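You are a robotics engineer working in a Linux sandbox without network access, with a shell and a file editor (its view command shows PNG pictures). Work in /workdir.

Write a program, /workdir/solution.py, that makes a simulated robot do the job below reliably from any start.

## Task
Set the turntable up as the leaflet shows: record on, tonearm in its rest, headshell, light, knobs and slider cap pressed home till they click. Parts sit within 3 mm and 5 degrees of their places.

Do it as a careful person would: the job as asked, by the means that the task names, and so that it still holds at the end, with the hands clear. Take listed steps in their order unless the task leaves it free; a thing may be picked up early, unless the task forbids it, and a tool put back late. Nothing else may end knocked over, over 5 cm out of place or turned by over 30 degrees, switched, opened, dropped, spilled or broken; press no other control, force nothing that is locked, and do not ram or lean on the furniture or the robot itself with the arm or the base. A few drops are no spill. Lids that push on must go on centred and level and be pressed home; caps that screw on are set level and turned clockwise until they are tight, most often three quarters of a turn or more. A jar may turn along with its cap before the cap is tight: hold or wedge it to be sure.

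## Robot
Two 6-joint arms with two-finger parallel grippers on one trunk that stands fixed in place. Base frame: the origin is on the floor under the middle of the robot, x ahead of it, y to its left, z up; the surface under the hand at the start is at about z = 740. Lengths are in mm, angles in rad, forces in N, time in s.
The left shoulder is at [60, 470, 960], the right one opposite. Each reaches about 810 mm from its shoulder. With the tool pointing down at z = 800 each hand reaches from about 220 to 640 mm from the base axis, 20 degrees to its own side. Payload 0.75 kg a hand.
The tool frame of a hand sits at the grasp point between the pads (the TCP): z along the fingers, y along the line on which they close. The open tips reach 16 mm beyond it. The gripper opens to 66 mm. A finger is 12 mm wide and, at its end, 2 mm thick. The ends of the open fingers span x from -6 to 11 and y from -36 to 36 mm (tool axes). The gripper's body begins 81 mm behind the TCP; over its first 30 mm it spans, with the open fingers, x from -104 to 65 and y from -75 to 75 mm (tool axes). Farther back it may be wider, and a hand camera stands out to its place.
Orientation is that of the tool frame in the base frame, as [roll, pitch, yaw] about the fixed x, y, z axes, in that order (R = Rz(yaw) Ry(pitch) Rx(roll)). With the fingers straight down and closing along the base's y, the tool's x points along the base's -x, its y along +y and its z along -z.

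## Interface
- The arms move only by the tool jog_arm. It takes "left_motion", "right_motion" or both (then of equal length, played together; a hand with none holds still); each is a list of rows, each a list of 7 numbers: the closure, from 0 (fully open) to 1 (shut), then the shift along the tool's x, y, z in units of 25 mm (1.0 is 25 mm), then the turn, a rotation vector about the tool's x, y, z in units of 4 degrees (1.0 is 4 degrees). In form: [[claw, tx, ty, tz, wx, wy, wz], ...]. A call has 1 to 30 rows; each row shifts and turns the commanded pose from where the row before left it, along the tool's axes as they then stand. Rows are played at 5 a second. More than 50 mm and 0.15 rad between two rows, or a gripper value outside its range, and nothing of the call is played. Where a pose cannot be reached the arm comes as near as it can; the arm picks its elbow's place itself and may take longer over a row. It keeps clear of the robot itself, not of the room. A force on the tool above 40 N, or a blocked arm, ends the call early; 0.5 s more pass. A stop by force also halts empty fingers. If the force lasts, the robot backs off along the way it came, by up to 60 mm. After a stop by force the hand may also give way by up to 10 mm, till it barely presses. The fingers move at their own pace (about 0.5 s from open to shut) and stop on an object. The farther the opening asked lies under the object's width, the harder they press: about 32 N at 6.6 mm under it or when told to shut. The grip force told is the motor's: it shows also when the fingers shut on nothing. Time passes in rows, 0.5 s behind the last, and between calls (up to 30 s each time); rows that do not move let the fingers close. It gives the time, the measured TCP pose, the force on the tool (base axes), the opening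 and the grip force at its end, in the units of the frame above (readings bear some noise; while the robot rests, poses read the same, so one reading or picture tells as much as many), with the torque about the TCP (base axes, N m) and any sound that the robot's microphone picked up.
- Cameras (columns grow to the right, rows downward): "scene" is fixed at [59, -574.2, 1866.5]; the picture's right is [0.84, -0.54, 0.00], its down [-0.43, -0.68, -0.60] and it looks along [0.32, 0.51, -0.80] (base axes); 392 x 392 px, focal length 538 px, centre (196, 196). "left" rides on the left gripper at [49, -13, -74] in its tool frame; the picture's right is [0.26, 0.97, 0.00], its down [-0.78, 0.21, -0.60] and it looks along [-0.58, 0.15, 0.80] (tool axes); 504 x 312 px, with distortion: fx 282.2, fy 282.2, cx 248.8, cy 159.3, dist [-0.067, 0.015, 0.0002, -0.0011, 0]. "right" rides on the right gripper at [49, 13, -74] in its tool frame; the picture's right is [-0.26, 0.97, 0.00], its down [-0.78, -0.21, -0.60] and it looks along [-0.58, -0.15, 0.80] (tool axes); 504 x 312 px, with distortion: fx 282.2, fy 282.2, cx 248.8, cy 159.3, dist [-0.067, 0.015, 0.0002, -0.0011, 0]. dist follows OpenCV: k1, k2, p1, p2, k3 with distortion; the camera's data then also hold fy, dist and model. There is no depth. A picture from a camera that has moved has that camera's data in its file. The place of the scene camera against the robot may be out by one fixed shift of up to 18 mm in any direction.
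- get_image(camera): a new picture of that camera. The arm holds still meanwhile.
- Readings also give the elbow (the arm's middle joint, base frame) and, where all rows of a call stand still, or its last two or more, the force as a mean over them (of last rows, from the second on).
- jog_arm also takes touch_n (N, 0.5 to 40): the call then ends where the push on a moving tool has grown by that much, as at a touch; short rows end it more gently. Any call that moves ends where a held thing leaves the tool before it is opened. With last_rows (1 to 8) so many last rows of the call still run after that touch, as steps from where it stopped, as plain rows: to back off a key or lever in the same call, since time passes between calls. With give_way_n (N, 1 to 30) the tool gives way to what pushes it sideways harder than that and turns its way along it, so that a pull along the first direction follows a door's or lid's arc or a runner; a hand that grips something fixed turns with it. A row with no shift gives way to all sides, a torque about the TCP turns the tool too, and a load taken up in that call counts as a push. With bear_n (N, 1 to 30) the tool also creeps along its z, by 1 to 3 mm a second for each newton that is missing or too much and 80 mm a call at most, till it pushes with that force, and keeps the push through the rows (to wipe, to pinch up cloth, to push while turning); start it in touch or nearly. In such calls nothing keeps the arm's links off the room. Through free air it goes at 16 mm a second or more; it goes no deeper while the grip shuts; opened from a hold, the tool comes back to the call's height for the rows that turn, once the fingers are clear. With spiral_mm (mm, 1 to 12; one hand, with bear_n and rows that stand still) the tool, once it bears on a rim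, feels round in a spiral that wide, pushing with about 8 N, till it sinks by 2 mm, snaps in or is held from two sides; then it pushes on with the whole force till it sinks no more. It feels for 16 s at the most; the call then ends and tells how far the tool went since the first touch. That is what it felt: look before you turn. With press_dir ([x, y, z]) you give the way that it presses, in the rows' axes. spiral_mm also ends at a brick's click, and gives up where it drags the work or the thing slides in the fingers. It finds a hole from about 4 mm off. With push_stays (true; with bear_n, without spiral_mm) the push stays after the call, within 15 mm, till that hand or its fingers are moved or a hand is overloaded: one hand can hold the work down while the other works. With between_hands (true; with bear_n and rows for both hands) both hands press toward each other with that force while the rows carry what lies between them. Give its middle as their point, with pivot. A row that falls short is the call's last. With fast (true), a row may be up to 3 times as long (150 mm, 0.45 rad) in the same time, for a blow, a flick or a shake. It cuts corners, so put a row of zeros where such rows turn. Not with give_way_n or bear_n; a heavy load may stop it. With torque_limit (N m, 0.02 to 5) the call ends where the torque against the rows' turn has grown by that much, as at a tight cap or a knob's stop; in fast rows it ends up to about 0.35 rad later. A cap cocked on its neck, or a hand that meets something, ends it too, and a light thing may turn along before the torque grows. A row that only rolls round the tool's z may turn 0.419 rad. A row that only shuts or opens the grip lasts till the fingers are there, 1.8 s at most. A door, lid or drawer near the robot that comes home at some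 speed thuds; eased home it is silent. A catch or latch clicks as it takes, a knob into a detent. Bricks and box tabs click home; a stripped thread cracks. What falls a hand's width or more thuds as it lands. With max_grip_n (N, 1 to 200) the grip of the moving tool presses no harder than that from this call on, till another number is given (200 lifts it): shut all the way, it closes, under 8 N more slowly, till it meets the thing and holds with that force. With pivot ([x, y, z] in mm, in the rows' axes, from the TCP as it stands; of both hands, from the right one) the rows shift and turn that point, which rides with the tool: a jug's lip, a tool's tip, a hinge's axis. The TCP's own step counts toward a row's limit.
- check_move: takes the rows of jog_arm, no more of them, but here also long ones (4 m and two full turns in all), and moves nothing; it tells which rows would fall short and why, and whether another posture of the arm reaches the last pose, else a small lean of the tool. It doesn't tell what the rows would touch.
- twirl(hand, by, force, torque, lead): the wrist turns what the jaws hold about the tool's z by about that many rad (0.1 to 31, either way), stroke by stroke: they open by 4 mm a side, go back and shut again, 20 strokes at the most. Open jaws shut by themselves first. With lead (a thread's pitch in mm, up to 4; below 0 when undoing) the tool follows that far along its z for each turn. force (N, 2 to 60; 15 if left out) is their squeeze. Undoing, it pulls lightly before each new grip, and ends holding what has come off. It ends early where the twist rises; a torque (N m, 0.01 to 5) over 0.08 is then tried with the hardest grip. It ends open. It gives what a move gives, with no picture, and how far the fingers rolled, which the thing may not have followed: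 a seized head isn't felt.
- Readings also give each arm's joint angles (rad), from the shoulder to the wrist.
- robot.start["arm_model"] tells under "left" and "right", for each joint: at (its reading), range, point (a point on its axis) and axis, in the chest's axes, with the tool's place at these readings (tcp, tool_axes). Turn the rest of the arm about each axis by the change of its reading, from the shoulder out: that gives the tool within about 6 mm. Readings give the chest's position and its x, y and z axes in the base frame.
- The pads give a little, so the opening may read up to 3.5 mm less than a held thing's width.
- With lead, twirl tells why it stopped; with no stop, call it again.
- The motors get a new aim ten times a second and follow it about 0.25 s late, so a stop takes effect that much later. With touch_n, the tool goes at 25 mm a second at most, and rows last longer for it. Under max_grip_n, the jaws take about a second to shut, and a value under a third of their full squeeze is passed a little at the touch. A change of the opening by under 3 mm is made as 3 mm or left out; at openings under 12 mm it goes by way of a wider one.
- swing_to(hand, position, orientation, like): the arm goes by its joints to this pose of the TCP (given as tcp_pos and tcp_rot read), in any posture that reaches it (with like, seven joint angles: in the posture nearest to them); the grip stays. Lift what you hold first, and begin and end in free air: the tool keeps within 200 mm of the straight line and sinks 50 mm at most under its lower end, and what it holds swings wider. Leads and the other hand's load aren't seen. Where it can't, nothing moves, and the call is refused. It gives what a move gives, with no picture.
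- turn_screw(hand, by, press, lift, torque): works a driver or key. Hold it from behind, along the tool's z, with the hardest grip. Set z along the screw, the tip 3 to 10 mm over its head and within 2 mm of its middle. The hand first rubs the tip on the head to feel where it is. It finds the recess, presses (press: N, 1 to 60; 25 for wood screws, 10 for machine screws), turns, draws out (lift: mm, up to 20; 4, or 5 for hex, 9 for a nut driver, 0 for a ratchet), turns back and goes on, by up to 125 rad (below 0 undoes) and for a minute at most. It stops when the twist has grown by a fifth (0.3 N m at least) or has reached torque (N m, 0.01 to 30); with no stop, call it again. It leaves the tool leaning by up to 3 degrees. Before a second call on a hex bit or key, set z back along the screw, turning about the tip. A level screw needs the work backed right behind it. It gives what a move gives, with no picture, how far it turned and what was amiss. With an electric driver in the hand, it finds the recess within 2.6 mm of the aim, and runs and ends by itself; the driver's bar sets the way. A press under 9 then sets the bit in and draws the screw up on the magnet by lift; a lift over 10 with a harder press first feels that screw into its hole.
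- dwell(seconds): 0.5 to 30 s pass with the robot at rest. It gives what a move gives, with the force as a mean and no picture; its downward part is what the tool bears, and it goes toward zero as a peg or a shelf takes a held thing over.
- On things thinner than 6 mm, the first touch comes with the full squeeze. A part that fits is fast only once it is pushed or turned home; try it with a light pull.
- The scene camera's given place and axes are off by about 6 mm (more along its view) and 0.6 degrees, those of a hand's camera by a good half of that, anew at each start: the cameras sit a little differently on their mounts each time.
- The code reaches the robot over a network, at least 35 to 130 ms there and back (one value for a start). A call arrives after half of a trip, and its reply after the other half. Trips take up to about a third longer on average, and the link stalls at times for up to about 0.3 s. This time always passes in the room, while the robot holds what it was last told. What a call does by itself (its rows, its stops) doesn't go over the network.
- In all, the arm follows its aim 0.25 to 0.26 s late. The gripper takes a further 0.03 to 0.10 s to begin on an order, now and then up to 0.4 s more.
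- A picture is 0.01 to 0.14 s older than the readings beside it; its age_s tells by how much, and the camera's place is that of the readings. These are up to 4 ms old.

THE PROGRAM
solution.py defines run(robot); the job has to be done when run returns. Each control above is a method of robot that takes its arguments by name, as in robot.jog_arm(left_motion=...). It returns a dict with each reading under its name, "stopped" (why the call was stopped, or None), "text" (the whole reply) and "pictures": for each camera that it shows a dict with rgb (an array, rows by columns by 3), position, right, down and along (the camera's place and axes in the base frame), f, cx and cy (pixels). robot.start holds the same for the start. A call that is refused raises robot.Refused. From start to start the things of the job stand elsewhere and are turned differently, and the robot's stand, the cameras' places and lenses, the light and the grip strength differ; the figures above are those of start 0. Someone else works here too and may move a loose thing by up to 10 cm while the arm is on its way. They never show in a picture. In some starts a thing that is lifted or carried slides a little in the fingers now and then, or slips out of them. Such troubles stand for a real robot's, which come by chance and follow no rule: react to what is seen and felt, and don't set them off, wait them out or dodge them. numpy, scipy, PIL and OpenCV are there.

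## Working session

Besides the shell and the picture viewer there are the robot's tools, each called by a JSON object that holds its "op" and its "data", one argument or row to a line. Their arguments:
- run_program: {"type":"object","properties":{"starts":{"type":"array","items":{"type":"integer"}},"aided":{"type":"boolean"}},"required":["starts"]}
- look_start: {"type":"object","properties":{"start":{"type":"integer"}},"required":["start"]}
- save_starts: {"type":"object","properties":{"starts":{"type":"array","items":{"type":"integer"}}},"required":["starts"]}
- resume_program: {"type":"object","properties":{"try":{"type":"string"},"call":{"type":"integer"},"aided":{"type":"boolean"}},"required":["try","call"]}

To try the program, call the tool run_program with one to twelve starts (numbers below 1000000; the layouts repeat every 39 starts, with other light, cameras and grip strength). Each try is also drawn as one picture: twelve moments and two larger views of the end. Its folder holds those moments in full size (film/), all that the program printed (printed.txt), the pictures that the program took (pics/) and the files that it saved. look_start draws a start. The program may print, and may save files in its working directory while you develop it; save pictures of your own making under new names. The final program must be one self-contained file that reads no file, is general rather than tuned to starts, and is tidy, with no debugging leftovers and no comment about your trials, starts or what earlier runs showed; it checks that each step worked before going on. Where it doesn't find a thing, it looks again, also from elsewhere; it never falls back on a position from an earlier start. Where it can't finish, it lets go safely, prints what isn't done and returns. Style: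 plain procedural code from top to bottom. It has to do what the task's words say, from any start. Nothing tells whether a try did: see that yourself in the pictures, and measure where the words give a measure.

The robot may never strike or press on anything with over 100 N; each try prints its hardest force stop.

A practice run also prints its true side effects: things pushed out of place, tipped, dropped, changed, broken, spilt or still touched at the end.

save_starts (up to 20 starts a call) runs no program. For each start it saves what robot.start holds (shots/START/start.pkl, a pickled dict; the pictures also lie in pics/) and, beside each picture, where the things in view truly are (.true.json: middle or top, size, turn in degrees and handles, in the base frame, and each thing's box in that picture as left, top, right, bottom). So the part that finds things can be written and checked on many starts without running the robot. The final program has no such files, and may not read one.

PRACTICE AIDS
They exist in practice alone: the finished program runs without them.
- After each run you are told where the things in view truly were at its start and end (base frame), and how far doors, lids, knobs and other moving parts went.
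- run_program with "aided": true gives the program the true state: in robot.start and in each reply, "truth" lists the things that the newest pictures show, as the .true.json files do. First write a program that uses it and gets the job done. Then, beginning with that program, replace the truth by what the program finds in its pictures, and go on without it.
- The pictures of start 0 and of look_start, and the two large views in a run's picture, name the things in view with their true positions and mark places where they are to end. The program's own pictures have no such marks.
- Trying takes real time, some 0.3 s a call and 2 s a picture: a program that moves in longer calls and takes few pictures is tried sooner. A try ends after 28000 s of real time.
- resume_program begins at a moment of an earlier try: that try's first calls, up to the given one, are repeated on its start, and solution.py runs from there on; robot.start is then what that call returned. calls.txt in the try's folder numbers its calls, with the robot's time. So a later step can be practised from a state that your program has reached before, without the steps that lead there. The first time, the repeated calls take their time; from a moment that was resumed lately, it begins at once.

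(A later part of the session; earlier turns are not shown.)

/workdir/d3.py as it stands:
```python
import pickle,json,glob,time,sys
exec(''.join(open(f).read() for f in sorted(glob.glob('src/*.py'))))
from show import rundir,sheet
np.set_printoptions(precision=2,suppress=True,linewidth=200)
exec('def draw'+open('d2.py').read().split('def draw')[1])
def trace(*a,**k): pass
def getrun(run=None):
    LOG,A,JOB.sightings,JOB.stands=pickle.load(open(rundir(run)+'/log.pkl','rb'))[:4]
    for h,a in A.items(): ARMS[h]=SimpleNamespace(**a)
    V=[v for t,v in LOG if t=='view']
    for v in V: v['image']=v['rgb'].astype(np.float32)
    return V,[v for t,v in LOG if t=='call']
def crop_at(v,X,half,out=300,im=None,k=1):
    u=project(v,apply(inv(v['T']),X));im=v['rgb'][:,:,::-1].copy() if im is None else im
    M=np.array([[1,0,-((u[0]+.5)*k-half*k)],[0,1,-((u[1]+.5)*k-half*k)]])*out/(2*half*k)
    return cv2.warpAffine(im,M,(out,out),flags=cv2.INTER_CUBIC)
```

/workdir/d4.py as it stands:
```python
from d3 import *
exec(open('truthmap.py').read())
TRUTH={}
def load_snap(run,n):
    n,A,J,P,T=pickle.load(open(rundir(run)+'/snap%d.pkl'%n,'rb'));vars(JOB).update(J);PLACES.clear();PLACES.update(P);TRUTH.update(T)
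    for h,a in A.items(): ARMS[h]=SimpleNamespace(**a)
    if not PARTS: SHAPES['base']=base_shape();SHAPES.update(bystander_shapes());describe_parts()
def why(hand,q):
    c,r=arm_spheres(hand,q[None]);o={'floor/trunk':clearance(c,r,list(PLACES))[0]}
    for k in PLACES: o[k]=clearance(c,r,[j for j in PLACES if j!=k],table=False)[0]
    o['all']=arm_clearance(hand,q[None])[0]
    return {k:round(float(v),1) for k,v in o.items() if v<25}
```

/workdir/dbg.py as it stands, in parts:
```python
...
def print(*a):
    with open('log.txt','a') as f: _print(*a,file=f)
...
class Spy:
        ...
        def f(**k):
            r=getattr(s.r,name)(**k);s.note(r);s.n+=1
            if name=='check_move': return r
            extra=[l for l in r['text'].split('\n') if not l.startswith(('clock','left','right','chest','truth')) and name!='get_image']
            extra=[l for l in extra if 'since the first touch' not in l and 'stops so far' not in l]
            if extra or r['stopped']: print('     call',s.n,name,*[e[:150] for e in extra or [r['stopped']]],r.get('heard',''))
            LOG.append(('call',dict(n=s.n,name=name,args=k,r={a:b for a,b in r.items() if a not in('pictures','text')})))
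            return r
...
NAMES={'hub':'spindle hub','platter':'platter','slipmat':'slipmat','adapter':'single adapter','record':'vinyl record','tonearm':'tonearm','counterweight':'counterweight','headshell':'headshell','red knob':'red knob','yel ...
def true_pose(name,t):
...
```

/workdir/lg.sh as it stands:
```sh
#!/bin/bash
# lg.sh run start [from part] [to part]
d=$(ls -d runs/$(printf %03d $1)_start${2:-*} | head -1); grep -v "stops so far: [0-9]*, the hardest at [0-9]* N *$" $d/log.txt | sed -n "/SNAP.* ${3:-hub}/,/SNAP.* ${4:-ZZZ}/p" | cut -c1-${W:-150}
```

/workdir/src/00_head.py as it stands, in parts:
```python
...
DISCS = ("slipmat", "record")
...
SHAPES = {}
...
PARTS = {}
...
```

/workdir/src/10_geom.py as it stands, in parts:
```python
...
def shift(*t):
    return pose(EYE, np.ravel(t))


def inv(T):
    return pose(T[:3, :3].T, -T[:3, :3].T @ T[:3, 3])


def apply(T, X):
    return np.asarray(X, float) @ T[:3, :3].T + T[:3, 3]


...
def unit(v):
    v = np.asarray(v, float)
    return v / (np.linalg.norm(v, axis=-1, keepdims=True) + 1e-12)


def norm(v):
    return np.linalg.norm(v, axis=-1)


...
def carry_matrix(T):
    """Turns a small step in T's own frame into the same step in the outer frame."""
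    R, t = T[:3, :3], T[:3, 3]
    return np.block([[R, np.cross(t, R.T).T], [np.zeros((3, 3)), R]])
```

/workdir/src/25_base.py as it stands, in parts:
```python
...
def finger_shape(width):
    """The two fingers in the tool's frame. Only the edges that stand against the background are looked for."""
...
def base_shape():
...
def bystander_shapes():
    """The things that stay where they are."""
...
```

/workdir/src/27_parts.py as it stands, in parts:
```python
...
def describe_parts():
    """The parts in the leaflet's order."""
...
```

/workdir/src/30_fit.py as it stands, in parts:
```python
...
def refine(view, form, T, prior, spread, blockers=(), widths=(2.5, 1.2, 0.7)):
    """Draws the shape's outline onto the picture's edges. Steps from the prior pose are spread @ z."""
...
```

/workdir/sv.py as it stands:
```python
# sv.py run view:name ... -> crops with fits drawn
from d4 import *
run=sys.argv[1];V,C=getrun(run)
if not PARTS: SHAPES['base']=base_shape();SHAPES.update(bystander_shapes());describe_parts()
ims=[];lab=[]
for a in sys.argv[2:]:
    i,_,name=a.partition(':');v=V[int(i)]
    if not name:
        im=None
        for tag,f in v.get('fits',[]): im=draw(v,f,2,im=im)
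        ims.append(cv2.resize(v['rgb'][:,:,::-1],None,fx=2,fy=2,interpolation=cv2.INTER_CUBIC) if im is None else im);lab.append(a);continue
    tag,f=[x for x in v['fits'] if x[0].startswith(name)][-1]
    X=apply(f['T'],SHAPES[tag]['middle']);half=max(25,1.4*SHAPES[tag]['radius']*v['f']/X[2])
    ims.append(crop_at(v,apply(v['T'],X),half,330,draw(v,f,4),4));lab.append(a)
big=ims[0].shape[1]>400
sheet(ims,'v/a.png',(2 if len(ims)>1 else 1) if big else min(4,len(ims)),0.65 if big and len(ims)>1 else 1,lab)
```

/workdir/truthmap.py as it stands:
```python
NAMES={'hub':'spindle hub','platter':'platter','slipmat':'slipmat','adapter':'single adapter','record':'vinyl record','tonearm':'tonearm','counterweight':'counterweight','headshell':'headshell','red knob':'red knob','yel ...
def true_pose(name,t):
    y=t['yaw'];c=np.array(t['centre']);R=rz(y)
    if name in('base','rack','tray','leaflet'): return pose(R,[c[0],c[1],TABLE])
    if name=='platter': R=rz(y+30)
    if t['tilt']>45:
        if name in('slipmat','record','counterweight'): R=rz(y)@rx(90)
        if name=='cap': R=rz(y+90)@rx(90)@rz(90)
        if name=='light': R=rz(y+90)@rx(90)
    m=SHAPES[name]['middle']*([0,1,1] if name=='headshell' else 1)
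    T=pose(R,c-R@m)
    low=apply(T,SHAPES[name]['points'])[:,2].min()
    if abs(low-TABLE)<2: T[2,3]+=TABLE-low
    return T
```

```bash
cd /workdir && for s in 42 47 52 54; do echo == $s; grep -E "TRUE (tonearm|count|head)|MOVED.*tonearm|result" runs/038_start$s/log.txt | sed -n '6,13p;18,30p' | grep -vE "result" | cut -c1-100; done; ./lg.sh 38 47 cap | grep -vE "hold change|host change| base v" | head -120
```

```text
== 42
     TRUE tonearm [-0.23  0.56 -2.35] tilt 90 yaw 0
     TRUE counterweight [-1.01  0.09 -2.8 ] tilt 89 yaw 0
     MOVED 426 tonearm [-1.  0. -3.] turn -1 tilt 90
     TRUE headshell [-0.41  1.07 -2.33] tilt 91 yaw 0
     TRUE tonearm [-0.23  0.56 -2.35] tilt 90 yaw 0
     TRUE counterweight [ 0.04 -0.86 -1.8 ] tilt 90 yaw 0
     TRUE headshell [ 0.64  0.13 -2.33] tilt 91 yaw 0
== 47
     TRUE tonearm [-0.64  0.68 -2.35] tilt 90 yaw 0
     TRUE counterweight [-1.02 -0.48 -2.8 ] tilt 92 yaw -180
     MOVED 389 tonearm [ 0.  1. -3.] turn 0 tilt 90
     TRUE headshell [ 0.77 -0.2  -3.33] tilt 92 yaw 0
     TRUE tonearm [ 0.35  0.8  -2.35] tilt 90 yaw 1
     TRUE counterweight [-0.03 -0.36 -1.8 ] tilt 90 yaw -179
     TRUE headshell [ 1.64  0.92 -2.33] tilt 91 yaw 1
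== 52
     TRUE tonearm [ 0.    0.5  -2.35] tilt 90 yaw 0
     TRUE counterweight [ 0.   1.  -2.8] tilt 91 yaw 179
     MOVED 354 tonearm [-1.  0. -3.] turn 0 tilt 90
     TRUE headshell [-1.    0.15 -2.33] tilt 91 yaw -1
     TRUE tonearm [ 0.    0.5  -2.35] tilt 90 yaw 0
     TRUE counterweight [ 0.  -1.  -1.8] tilt 90 yaw -180
     TRUE headshell [-1.    0.15 -2.33] tilt 91 yaw 0
== 54
     TRUE tonearm [ 0.16  0.55 -2.35] tilt 90 yaw -1
     TRUE counterweight [ 0.31  0.08 -2.8 ] tilt 91 yaw 179
     MOVED 402 tonearm [ 0.  0. -3.] turn -2 tilt 90
     TRUE headshell [-2.59  0.04 -3.33] tilt 93 yaw -2
     TRUE counterweight [ 0.31  0.08 -1.8 ] tilt 90 yaw 179
     TRUE headshell [-1.59  0.08 -3.33] tilt 92 yaw -1
SNAP 486 cap
 490  709 cap v90 support 0.97 count 67 surprise 0.5
 490  709 cap v90 support 0.76 count 85 surprise 0.5
 493  714 cap v91 support 1.00 count 85 surprise 1.0
 493  714 cap v91 support 0.82 count 71 surprise 1.0
 493  714 ends votes [89.1 61.0]
 493  714 PLAN cap 3.8 R15/75(cam below)
 497  720 cap v92 support 0.91 count 57 surprise 1.2
 499  724 settled miss [-0.7 -0.3 -0.0 -0.1 0.3 -0.2]
 500  725 shut width 21.4 wanted 22.0 miss [-0.8 -1.1 -0.2 -0.2 0.3 -0.3]
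 502  727 cap v93 support 0.95 count 40 surprise 2.0
 502  727 PLAN cap 2.6 R68/68(cam below)
REFUSED [ 0.56  0.48  1.95 -0.01  0.35  2.33] [ 0.52  0.49  2.02 -0.57 -0.21  1.51] [-0.1  -0.56  1.75  0.    1.46 -0.91] [[453.0, -230.0, 791.0], [46
every row is in reach
 504  728 SETBACK why Setback('a swing was refused: it found no way there; nothing moved')
 505  728 cap v94 support 0.97 count 38 surprise 0.3
 505  728 PLAN cap 2.6 R68/68(cam below)
REFUSED [ 0.55  0.48  1.98 -0.19  0.13  1.99] [ 0.52  0.44  2.04 -0.54 -0.19  1.54] [-0.1  -0.56  1.75  0.    1.46 -0.91] [[481.0, -220.0, 811.0], [48
every row is in reach
 508  731 SETBACK why Setback('a swing was refused: it found no way there; nothing moved')
 509  731 cap v95 support 1.00 count 48 surprise 1.8
 509  731 PLAN cap 4.6 R16/16(cam above)+R23/67(cam below)
 514  740 cap v96 support 1.00 count 38 surprise 1.9
 516  744 down miss [0.9 -1.1 -1.0 0.2 -0.3 -0.1]
 520  750 cap v97 support 1.00 count 57 surprise 0.6
 520  750 PLAN cap 3.1 R31/60(cam below)
 524  754 cap v98 support 0.93 count 88 surprise 0.4
 526  758 settled miss [-0.2 0.7 0.1 0.0 0.1 0.2]
 527  759 shut width 21.4 wanted 22.0 miss [1.9 0.5 0.3 0.2 -0.3 -0.0]
 529  761 cap v99 support 0.98 count 46 surprise 1.0
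 529  761 PLAN cap 2.0 R59/59(cam below)
 536  770 cap v101 support 0.95 count 39 surprise 2.5
 539  774 close miss [0.0 0.2 0.9 0.2 0.1 -0.2]
 540  776 stuck goal 4.6 left 8.5 miss [-1.9 -0.8 0.0 -0.4 0.3 0.3]
 542  785 stuck goal 2.3 left 8.1 miss [-2.3 -2.8 0.0 -0.8 0.6 -0.0]
 544  793 stuck goal 2.4 left 8.4 miss [-2.7 -1.8 0.0 -0.4 0.3 0.3]
 546  801 stuck goal 2.4 left 8.0 miss [-2.9 -2.9 0.0 -0.8 0.1 0.1]
 548  810 stuck goal 2.0 left 8.2 miss [-1.7 -1.5 0.0 -0.8 0.1 0.2]
 550  818 stuck goal 2.4 left 8.3 miss [-3.0 -2.1 0.0 -0.8 0.5 0.4]
 550  818 SETBACK why Setback("the part doesn't go in")
 553  822 cap v102 support 0.87 count 38 surprise 0.6
 553  822 PLAN cap 1.9 R60/60(cam below)
 558  826 cap v104 support 0.85 count 39 surprise 1.0
 560  830 close miss [0.3 0.3 0.3 0.0 -0.3 0.2]
 561  832 stuck goal 5.2 left 8.7 miss [-0.3 -1.5 0.0 -0.7 0.1 -0.0]
 563  840 stuck goal 2.5 left 7.7 miss [-1.6 -4.6 0.0 -0.9 0.4 -0.1]
 565  848 stuck goal 2.6 left 8.5 miss [-1.4 -3.2 0.0 -0.6 0.6 -0.1]
 567  857 stuck goal 2.4 left 8.5 miss [-0.5 -2.7 0.0 -0.7 0.6 -0.0]
 569  865 stuck goal 2.4 left 8.5 miss [0.1 -4.1 0.0 -0.9 0.4 -0.4]
 571  874 stuck goal 2.3 left 8.4 miss [0.2 -4.4 0.0 -0.8 0.1 -0.2]
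 571  874 SETBACK why Setback("the part doesn't go in")
 574  877 cap v105 support 0.90 count 40 surprise 1.0
 574  877 PLAN cap 4.1 R30/30(cam above)+R23/67(cam below)
 581  889 cap v106 support 1.00 count 42 surprise 2.8
 583  893 down miss [0.9 -1.3 -0.8 -0.2 -0.1 -0.3]
 587  899 cap v107 support 0.94 count 88 surprise 0.5
 587  899 PLAN cap 3.3 R23/67(cam below)
 591  903 cap v108 support 1.00 count 59 surprise 0.3
 593  907 settled miss [0.0 -0.1 -0.5 -0.1 0.0 0.3]
 594  908 shut width 21.4 wanted 22.0 miss [0.9 0.6 -0.1 0.1 -0.2 0.3]
 596  910 cap v109 support 1.00 count 44 surprise 0.7
 596  910 PLAN cap 2.3 R67/67(cam below)
 603  919 cap v111 support 0.94 count 42 surprise 3.2
 605  922 close miss [0.3 -0.2 1.0 -0.2 0.3 -0.0]
 606  924 stuck goal 4.5 left 9.4 miss [-2.2 -2.3 -0.0 -0.6 0.5 -0.1]
 608  932 stuck goal 3.6 left 9.1 miss [-2.9 -1.3 -0.0 -0.3 0.1 0.1]
 610  941 stuck goal 3.1 left 9.3 miss [-1.8 -1.6 -0.0 -0.7 -0.2 -0.0]
 612  949 stuck goal 3.2 left 9.5 miss [-1.8 -1.7 -0.0 -0.8 0.1 -0.1]
 614  958 stuck goal 3.2 left 9.3 miss [-3.1 -1.8 -0.0 -0.6 0.3 0.1]
 616  966 stuck goal 3.2 left 9.2 miss [-2.5 -1.6 -0.0 -0.5 0.1 0.2]
 616  966 SETBACK why Setback("the part doesn't go in")
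 619  970 cap v112 support 1.00 count 41 surprise 0.5
 619  970 PLAN cap 2.1 R67/67(cam below)
 624  974 cap v114 support 0.95 count 42 surprise 0.3
 627  979 close miss [0.1 -0.1 0.5 -0.0 0.0 0.0]
 628  981 stuck goal 5.0 left 9.2 miss [-1.3 -1.3 0.0 -0.7 0.2 0.1]
 630  989 stuck goal 3.0 left 7.8 miss [-1.5 -3.1 0.0 -1.1 0.3 0.1]
 632  997 stuck goal 3.1 left 8.2 miss [-1.3 -2.9 0.0 -0.8 0.6 -0.3]
 634 1006 stuck goal 3.1 left 7.9 miss [-1.0 -3.1 0.0 -0.9 0.4 -0.1]
 636 1014 stuck goal 3.0 left 8.3 miss [-1.4 -2.5 0.0 -0.9 0.4 -0.4]
 638 1022 stuck goal 3.0 left 8.4 miss [-0.8 -2.3 0.0 -0.9 0.5 -0.3]
 638 1022 SETBACK why Setback("the part doesn't go in")
 641 1026 cap v115 support 0.98 count 42 surprise 0.3
 641 1026 PLAN cap 3.9 R22/22(cam above)+R23/67(cam below)
 646 1037 cap v116 support 1.00 count 44 surprise 1.9
 648 1040 down miss [0.4 0.1 -1.0 0.1 -0.1 -0.3]
 652 1046 cap v117 support 1.00 count 59 surprise 0.2
 652 1046 PLAN cap 3.2 R23/67(cam below)
 656 1050 cap v118 support 1.00 count 58 surprise 0.2
 660 1056 settled miss [-0.2 -0.0 0.8 0.3 -0.0 0.1]
 661 1058 shut width 21.2 wanted 22.0 miss [-0.1 -1.0 0.5 0.3 0.0 -0.0]
 663 1060 cap v119 support 0.98 count 42 surprise 1.3
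 663 1060 PLAN cap 2.2 R67/67(cam below)
 670 1068 cap v121 support 0.90 count 41 surprise 1.7
 678 1079 close miss [-0.4 -0.3 -0.6 -0.1 0.0 -0.0]
 680 1082 stuck goal 2.3 left 7.4 miss [-0.9 -2.3 -0.0 -0.9 0.1 0.2]
 682 1091 in left 5.0 miss [-0.3 -3.1 -5.0 -0.5 0.1 -0.0]
     call 689 jog_arm heard: snap snap
 689 1102 press n 20.0 left 1.3 miss [0.5 -2.1 -1.3 0.1 0.3 -0.2] force [10.8 19.8 10.2]
 693 1108 cap v122 support 0.91 count 58 surprise 1.3
 693 1108 result off [-2.7 0.5 0.8] tilt 2.2
     TRUE cap [ 1.58  0.96 -1.5 ] tilt 0 yaw 0
SNAP 693 light
 699 1116 light v123 support 0.94 count 105 surprise 1.2
 699 1116 light v123 support 0.57 count 99 surprise 2.5
 702 1120 light v124 support 0.80 count 94 surprise 1.1
 702 1120 light v124 support 0.55 count 103 surprise 2.1
 702 1120 ends votes [94.7 32.5]
 702 1120 PLAN light 4.1 R30/60(cam above)
 706 1124 light v125 support 0.91 count 115 surprise 1.4
 710 1131 settled miss [0.1 0.8 -0.0 0.1 -0.4 -0.0]
 711 1132 shut width 12.2 wanted 13.7 miss [-1.4 -0.5 -1.2 -0.2 0.2 -0.0]
 713 1134 light v126 support 0.70 count 82 surprise 1.3
 713 1134 PLAN light 2.0 R61/61(cam above)
 719 1142 light v128 support 0.85 count 85 surprise 0.8
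 721 1145 close miss [-0.1 -0.4 -0.5 0.0 0.1 -0.1]
 722 1147 stuck goal 7.0 left 10.2 miss [-0.2 -0.4 -0.0 -0.2 0.3 0.1]
 724 1155 in left 7.3 miss [-1.1 -0.9 -7.3 -0.2 0.2 0.5]
     call 728 jog_arm heard: snap snap
 728 1162 press n 12.5 left 0.5 miss [-1.3 0.2 -0.5 -0.1 -0.6 -0.1] force [4.6 5.8 8.1]
```

```bash
cd /workdir && cat > an20.py <<'E'
# error of the part-against-base estimate in the hover pictures
from d4 import *
SHAPES['base']=base_shape();SHAPES.update(bystander_shapes());describe_parts()
res={}
for run in sys.argv[1:]:
    V,C=getrun(run)
    for v in V:
        tags=[t for t,f in v['fits']]
        if 'base' in tags[1:] and tags[0] in PARTS and tags[0] not in DISCS and len(tags)<5:
            k=tags[0];f=[f for t,f in v['fits'] if t==k][-1];b=[f for t,f in v['fits'] if t=='base'][-1]
            m=SHAPES[k]['middle']*([0,1,1] if k=='headshell' else 1)
            B=b['T'] if b['count']>=60 and b['support']>.7 else inv(v['T'])@v['places']['base']
            est=apply(inv(B)@f['T'],m);tr=apply(inv(true_pose('base',v['truth']['turntable base'])),v['truth'][NAMES[k]]['centre'])
            look=inv(B)[:3,:3]@unit(apply(f['T'],m))
            res.setdefault(k.split()[-1],[]).append('%s v%d %s n%d look %s'%(run[3:],v['i'],(est-tr).round(1),b['count'],look.round(1)))
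for k,l in res.items(): print(k);print('\n'.join('  '+x for x in l))
E
python an20.py 38_42 38_47 38_52 38_54 | grep -A14 -E "^(cap|light)" | head -40; python sv.py 38_47 101 111:cap 122
```

```text
cap
  42 v97 [-2.4 -0.2  1.6] n302 look [-1.   0.1  0.1]
  47 v101 [-5.3  0.5  0.4] n276 look [-1.   0.1 -0.1]
  47 v104 [-6.8  0.5  0.7] n273 look [-1.   0.2 -0.1]
  47 v111 [-5.4  0.7  1.3] n305 look [-1.   0.1  0. ]
  47 v114 [-4.8  0.5  1.4] n306 look [-1.   0.1  0. ]
  47 v121 [-3.9 -0.5  1.7] n334 look [-1.   0.1  0. ]
  52 v95 [-0.6 -0.   0.5] n169 look [-0.5 -0.1 -0.8]
  54 v94 [-2.9  0.5  2.5] n290 look [-1.   0.1  0.1]
  54 v97 [0.  0.8 1.7] n293 look [-1.   0.1  0. ]
light
  42 v110 [-0.5 -0.5  1.6] n242 look [-0.3  0.5 -0.8]
  47 v128 [-1.1 -0.7  1.8] n217 look [-0.3  0.5 -0.8]
  52 v110 [ 0.5 -0.5  2.7] n32 look [-0.9  0.3 -0.1]
```

View /workdir/v/a.png

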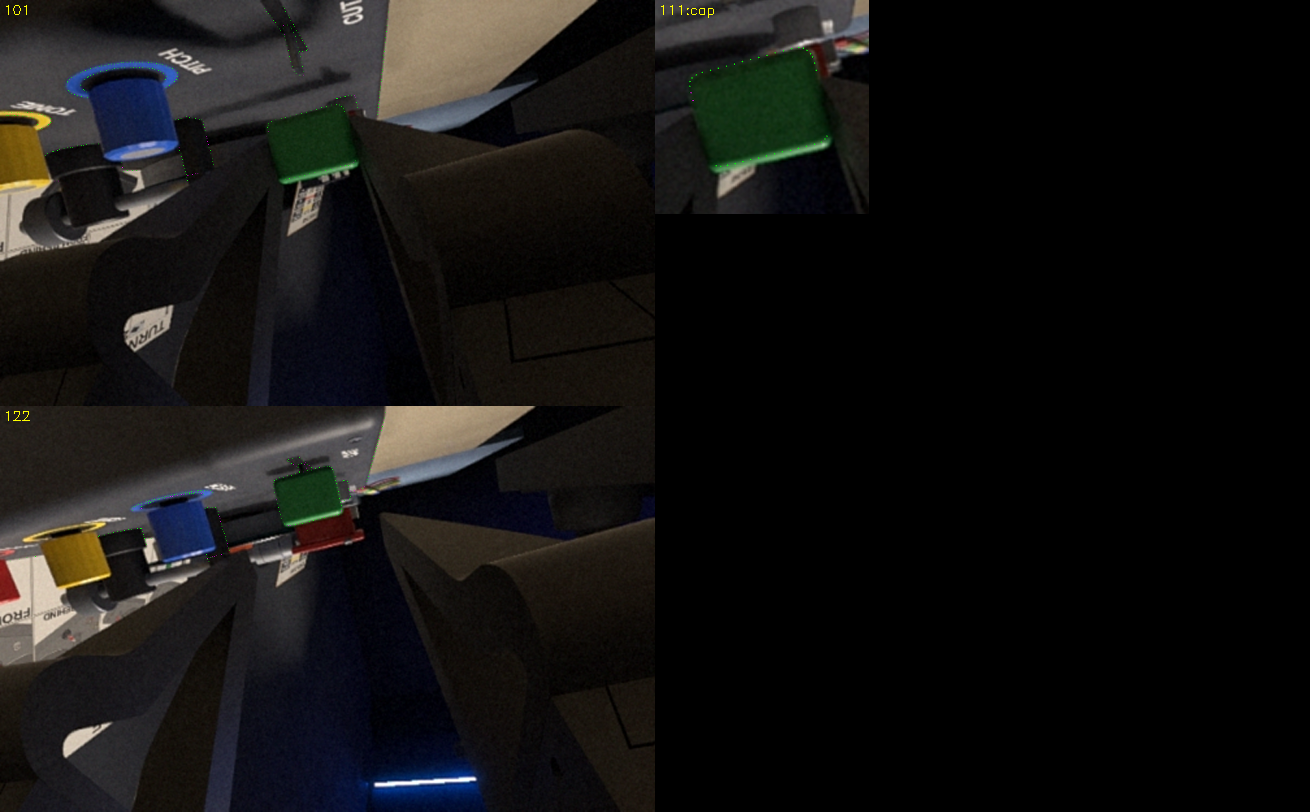

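```bash
cd /workdir && cat > tmp_a.py <<'E'
from d4 import *
SHAPES['base']=base_shape();SHAPES.update(bystander_shapes());describe_parts()
for run in ('38_42','38_47'):
    V,C=getrun(run);T={}
    for c in C:
        for t in c['r'].get('truth') or []: T[t['name']]=t
    for k in ['base',*PARTS]:
        t=T[NAMES[k]];z=apply(PARTS[k].seat if k in PARTS else np.eye(4),SHAPES[k]['points'])[:,2]+740
        if run=='38_42': print(k,t['size'],t['foot_top_z'],'model %.1f %.1f'%(z.min(),z.max()),np.ptp(SHAPES[k]['points'],axis=0))
res={}
for run in ('38_42','38_47','38_52','38_54','38_44'):
    V,C=getrun(run)
    for v in V[28:]:
        tags=[t for t,f in v['fits']]
        if len(tags)==1 and tags[0] in PARTS and tags[0] not in DISCS and tags[0] in v['places']:
            k=tags[0];f=v['fits'][0][1];T=f['T'];X=apply(T,SHAPES[k]['middle'])
            W=v['T']@T
            sp=carry_matrix(inv(W)@shift(apply(W,SHAPES[k]['middle'])))*[8,8,8,.008,.008,.05]
            g=refine(v,SHAPES[k],T,T,sp,[(finger_shape(v['width']),inv(v['cam']),.8)],(1.5,1,.7,.7))
            low=apply(v['T']@g['T'],SHAPES[k]['points'])[:,2].min()-740
            if abs(low)<12 and g['support']>.6: res.setdefault(k.split()[-1],[]).append(round(low,1))
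for k,l in res.items(): print(k,np.array(l))
E
python tmp_a.py; ./lg.sh 38 47 cap | grep -E "hold change|PLAN" | head -14
```

```text
base [320.0, 220.0, 81.0] [740.0, 821.0] model 740.0 820.6 [320.  220.   80.6]
hub [52.0, 52.0, 42.0] [787.0, 829.0] model 789.0 830.5 [52.  52.  41.5]
platter [150.0, 150.0, 15.0] [792.0, 807.0] model 793.0 808.0 [148.8 148.8  15. ]
slipmat [168.0, 168.0, 2.0] [807.0, 809.0] model 808.0 810.0 [167.4 167.4   2. ]
adapter [37.0, 37.0, 16.0] [809.0, 825.0] model 810.0 826.0 [37.4  37.37 16.  ]
record [175.0, 175.0, 2.0] [809.0, 811.0] model 810.0 812.0 [174.8 174.8   2. ]
tonearm [28.0, 27.0, 150.0] [797.0, 824.0] model 798.8 825.9 [ 28.  149.   27.1]
counterweight [28.0, 28.0, 16.0] [796.0, 835.0] model 803.8 831.8 [28. 28. 16.]
headshell [18.0, 18.0, 56.0] [802.0, 822.0] model 805.3 823.4 [30.5  56.1  18.05]
red knob [21.0, 21.0, 19.0] [788.0, 807.0] model 788.0 806.8 [21.1  21.04 18.8 ]
yellow knob [21.0, 21.0, 19.0] [788.0, 807.0] model 788.0 806.8 [21.1  21.04 18.8 ]
blue knob [21.0, 21.0, 19.0] [788.0, 807.0] model 788.0 806.8 [21.1  21.04 18.8 ]
cap [14.0, 22.0, 17.0] [788.0, 805.0] model 789.0 806.0 [14.4 22.2 17. ]
light [14.0, 14.0, 51.0] [787.0, 838.0] model 788.4 839.2 [13.65 13.68 50.8 ]
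hub [1.5 0.3 1.3 2.1]
platter [1.4 1.3 1.3 1.7 1.9 1.2 1.6 1.8 0.7 1.1 1.1]
adapter [0.8 0.5 0.8 1.1 0.6]
tonearm [-1.3  1.4  0.5  1.2]
headshell [1.3 1.3 2.1 1.9]
knob [0.6 0.6 1.  0.6 0.6 0.5 1.  0.4 1.9 0.9 1.  0.7]
cap [1.  1.6 1.1 0.7 0.4 0.2 0.8 0.6 0.9 1.7]
light [ 0.2  1.1  0.6  0.3 -0.9 -1.5  0.2]
 493  714 PLAN cap 3.8 R15/75(cam below)
 502  727 hold change [0.9 -0.5 0.1 0.1 -6.2 0.3]
 502  727 PLAN cap 2.6 R68/68(cam below)
 505  728 hold change [0.0 0.2 -0.1 0.4 -0.2 0.0]
 505  728 PLAN cap 2.6 R68/68(cam below)
 509  731 hold change [-0.6 0.4 -0.1 0.2 5.8 -0.3]
 509  731 PLAN cap 4.6 R16/16(cam above)+R23/67(cam below)
 514  740 hold change [0.4 -0.3 0.4 0.4 -5.7 0.6]
 520  750 PLAN cap 3.1 R31/60(cam below)
 529  761 hold change [1.1 0.5 0.4 0.5 -0.2 -0.2]
 529  761 PLAN cap 2.0 R59/59(cam below)
 536  770 hold change [-1.6 -0.8 4.2 -0.4 -0.1 0.2]
 553  822 hold change [-0.3 -0.3 0.5 -0.5 0.2 0.5]
 553  822 PLAN cap 1.9 R60/60(cam below)
```

```bash
cd /workdir && cat > an21.py <<'E'
# in-hand: measured hold against truth, per part
from d4 import *
SHAPES['base']=base_shape();SHAPES.update(bystander_shapes());describe_parts()
for run in sys.argv[1:]:
    V,C=getrun(run);o={}
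    for v in V:
        for k,f in v['fits'][:2]:
            if k in PARTS and k not in v['places'] and NAMES[k] in v['truth'] and len(v['fits'])<6 and norm(apply(f['T'],SHAPES[k]['middle']))<190 and f['support']>.6:
                m=SHAPES[k]['middle']*([0,1,1] if k=='headshell' else 1)
                D=v['places']['base']@inv(true_pose('base',v['truth']['turntable base']))
                tool=v['T']@inv(v['cam'])
                o.setdefault(k,[]).append((apply(v['cam']@f['T'],m),apply(inv(tool)@D,v['truth'][NAMES[k]]['centre'])))
    print(run)
    for k,l in o.items():
        l=np.array(l);print('  %-8s'%k[:8],'est',(l[1:,0]-l[:-1,0]).round(0).astype(int)[:4].tolist(),'true',(l[1:,1]-l[:-1,1]).round(0).astype(int)[:4].tolist(),'err',(l[:,0]-l[:,1]).round(0).astype(int)[:4].tolist())
E
python an21.py 38_42 38_44 38_47 38_52 38_54 | tr -d ',' | cut -c1-170
```

```text
38_42
  hub      est [[0 0 0]] true [[0 -1 1]] err [[-2 0 -1] [-1 0 -2]]
  platter  est [[0 0 0]] true [[-1 -1 0]] err [[-2 -1 -1] [-1 -1 -1]]
  slipmat  est [[-2 0 2]] true [[-6 -1 0]] err [[5 1 -2] [8 2 0]]
  adapter  est [[0 0 0]] true [[-1 -1 0]] err [[-2 0 -1] [-1 0 -1]]
  record   est [[-1 0 -2] [6 1 1]] true [[3 3 -1] [-1 -4 -1]] err [[1 0 1] [-3 -2 0] [4 2 2]]
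  tonearm  est [[0 0 0]] true [[0 0 0]] err [[-2 0 1] [-1 0 1]]
  counterw est [[0 0 -1] [0 0 1] [0 0 0]] true [[-1 0 0] [0 0 0] [-1 0 0]] err [[-2 0 0] [0 0 -1] [-1 0 0] [0 0 0]]
  headshel est [[0 0 0]] true [[1 0 0]] err [[1 0 -1] [0 0 -2]]
  red knob est [[0 0 0]] true [[3 1 1]] err [[2 0 -1] [-1 0 -1]]
  yellow k est [[0 0 0]] true [[1 2 1]] err [[1 1 -1] [-1 -1 -1]]
  blue kno est [[1 0 -1]] true [[1 -1 0]] err [[0 -1 0] [0 1 -2]]
  cap      est [[0 0 2]] true [[2 1 -1]] err [[0 1 -2] [-3 0 1]]
  light    est [[1 0 1] [0 0 0] [2 0 4] [-15 0 -3]] true [[1 0 1] [-1 0 0] [3 -2 4] [-15 2 -3]] err [[0 -2 -1] [0 -1 -1] [1 -1 -1] [0 1 -2]]
38_44
  hub      est [[0 0 0]] true [[0 -1 0]] err [[-2 0 -1] [-1 1 0]]
  platter  est [[0 0 0] [3 0 0] [0 0 0]] true [[-2 1 0] [5 1 -2] [1 0 1]] err [[-2 0 -1] [0 0 -1] [-1 -1 0] [-2 -1 -1]]
  slipmat  est [[2 0 -1] [-2 0 -1] [2 0 0] [0 0 -1]] true [[2 3 -1] [2 -5 -1] [1 -1 1] [0 0 -1]] err [[0 0 -2] [0 -3 -2] [-4 1 -1] [-3 2 -2]]
  adapter  est [[0 0 0]] true [[2 -1 1]] err [[1 -1 0] [-1 -1 -1]]
  record   est [[5 1 -1]] true [[3 -4 0]] err [[1 -2 2] [4 3 1]]
38_47
  hub      est [[-1 0 1]] true [[-1 2 0]] err [[0 2 -2] [0 0 -1]]
  platter  est [[-1 0 4]] true [[-2 3 3]] err [[0 4 -2] [1 0 -1]]
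  slipmat  est [[-5 0 0] [6 0 0]] true [[6 0 -1] [-2 -5 -2]] err [[-2 -2 0] [-13 -2 1] [-5 3 3]]
  adapter  est [[0 0 0]] true [[1 -1 0]] err [[1 -1 -1] [0 0 -1]]
  record   est [[5 1 -1] [7 0 1]] true [[3 -1 -2] [-1 -2 0]] err [[-8 -3 0] [-6 -1 1] [2 1 1]]
  tonearm  est [[0 0 0]] true [[1 0 1]] err [[1 0 -2] [0 0 -2]]
  counterw est [[0 0 0] [-1 0 0]] true [[2 0 2] [0 -1 0]] err [[2 0 1] [0 0 -1] [-1 0 -1]]
  headshel est [[0 0 -1]] true [[0 1 0]] err [[-1 1 -1] [0 1 -2]]
  red knob est [[0 0 -1]] true [[0 -1 0]] err [[-1 -2 0] [0 0 -2]]
  yellow k est [[0 0 0]] true [[-1 1 0]] err [[-2 0 -1] [0 0 -1]]
  blue kno est [[0 0 -1]] true [[2 2 1]] err [[1 1 0] [0 -1 -1]]
  cap      est [[0 0 0] [1 0 0] [-1 0 1] [2 0 -1]] true [[0 0 1] [0 0 0] [-2 -2 0] [1 0 -1]] err [[-1 -2 0] [0 -1 -1] [0 -1 -1] [1 1 0]]
  light    est [[0 0 -1]] true [[1 0 -1]] err [[2 -1 -2] [1 -1 -2]]
38_52
  hub      est [[0 0 0]] true [[-2 0 0]] err [[-2 0 -1] [0 0 0]]
  platter  est [[0 0 0]] true [[-1 0 0]] err [[-1 0 -2] [0 0 -2]]
  slipmat  est [[-5 1 1]] true [[0 2 -4]] err [[4 -1 -2] [0 -2 3]]
  adapter  est [[0 0 0]] true [[0 -1 0]] err [[1 -1 -1] [0 0 -1]]
  record   est [[2 1 -2] [-1 3 -1]] true [[2 0 0] [-2 2 -2]] err [[-5 -1 1] [-5 0 0] [-4 1 1]]
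  tonearm  est [[0 0 0]] true [[0 0 0]] err [[0 0 -1] [0 0 -1]]
  counterw est [[0 0 0] [0 0 0]] true [[0 -1 0] [-1 0 0]] err [[0 -1 -1] [0 -1 -1] [1 0 -1]]
  headshel est [[0 0 0]] true [[0 0 -1]] err [[0 0 -2] [0 0 -1]]
  red knob est [[0 0 0]] true [[0 0 -1]] err [[0 0 -2] [0 0 -1]]
  yellow k est [[0 0 -1]] true [[0 1 0]] err [[0 0 -1] [0 -1 -2]]
  blue kno est [[0 0 1]] true [[0 0 0]] err [[0 0 -2] [0 0 -1]]
  cap      est [[0 0 -1]] true [[-3 -1 -2]] err [[-2 -1 -1] [1 0 0]]
  light    est [[0 0 1] [-3 0 5] [0 0 -1]] true [[1 0 0] [-4 -1 5] [3 0 0]] err [[0 0 -2] [-1 -1 -1] [1 0 -1] [-2 0 -2]]
38_54
  hub      est [[0 0 0]] true [[1 -2 0]] err [[0 -2 -2] [-1 0 -2]]
  platter  est [[0 0 0] [1 0 0] [3 0 6]] true [[-1 -2 -1] [4 1 1] [2 0 5]] err [[0 -1 -3] [1 1 -2] [-2 -1 -2] [-1 0 -1]]
  slipmat  est [[1 2 0]] true [[1 2 -2]] err [[0 1 -2] [0 0 0]]
  adapter  est [[0 0 0]] true [[-2 -1 1]] err [[-2 -1 -1] [0 -1 -2]]
  record   est [[4 0 -1] [-7 -4 3]] true [[1 0 -2] [-2 1 -1]] err [[7 6 1] [10 6 1] [6 1 5]]
  tonearm  est [[-1 0 2]] true [[0 0 1]] err [[0 0 1] [-1 -1 2]]
  counterw est [[1 0 -2] [0 0 0]] true [[-2 1 -2] [0 -1 1]] err [[-2 -1 -1] [1 -2 0] [1 -1 -1]]
  headshel est [[0 0 0]] true [[-2 -1 0]] err [[-2 -1 -2] [0 0 -2]]
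  red knob est [[0 0 0]] true [[-3 -2 -1]] err [[-2 -3 -1] [1 0 -1]]
  yellow k est [[0 0 0]] true [[-1 -2 0]] err [[0 -2 -1] [1 0 0]]
  blue kno est [[0 0 0]] true [[1 0 -1]] err [[0 -1 -1] [-1 -1 -1]]
  cap      est [[-1 0 2] [0 0 0] [2 0 -3]] true [[4 -1 -1] [-1 1 0] [1 0 0]] err [[1 -2 -1] [-3 -1 2] [-3 -1 2] [-2 -1 0]]
```

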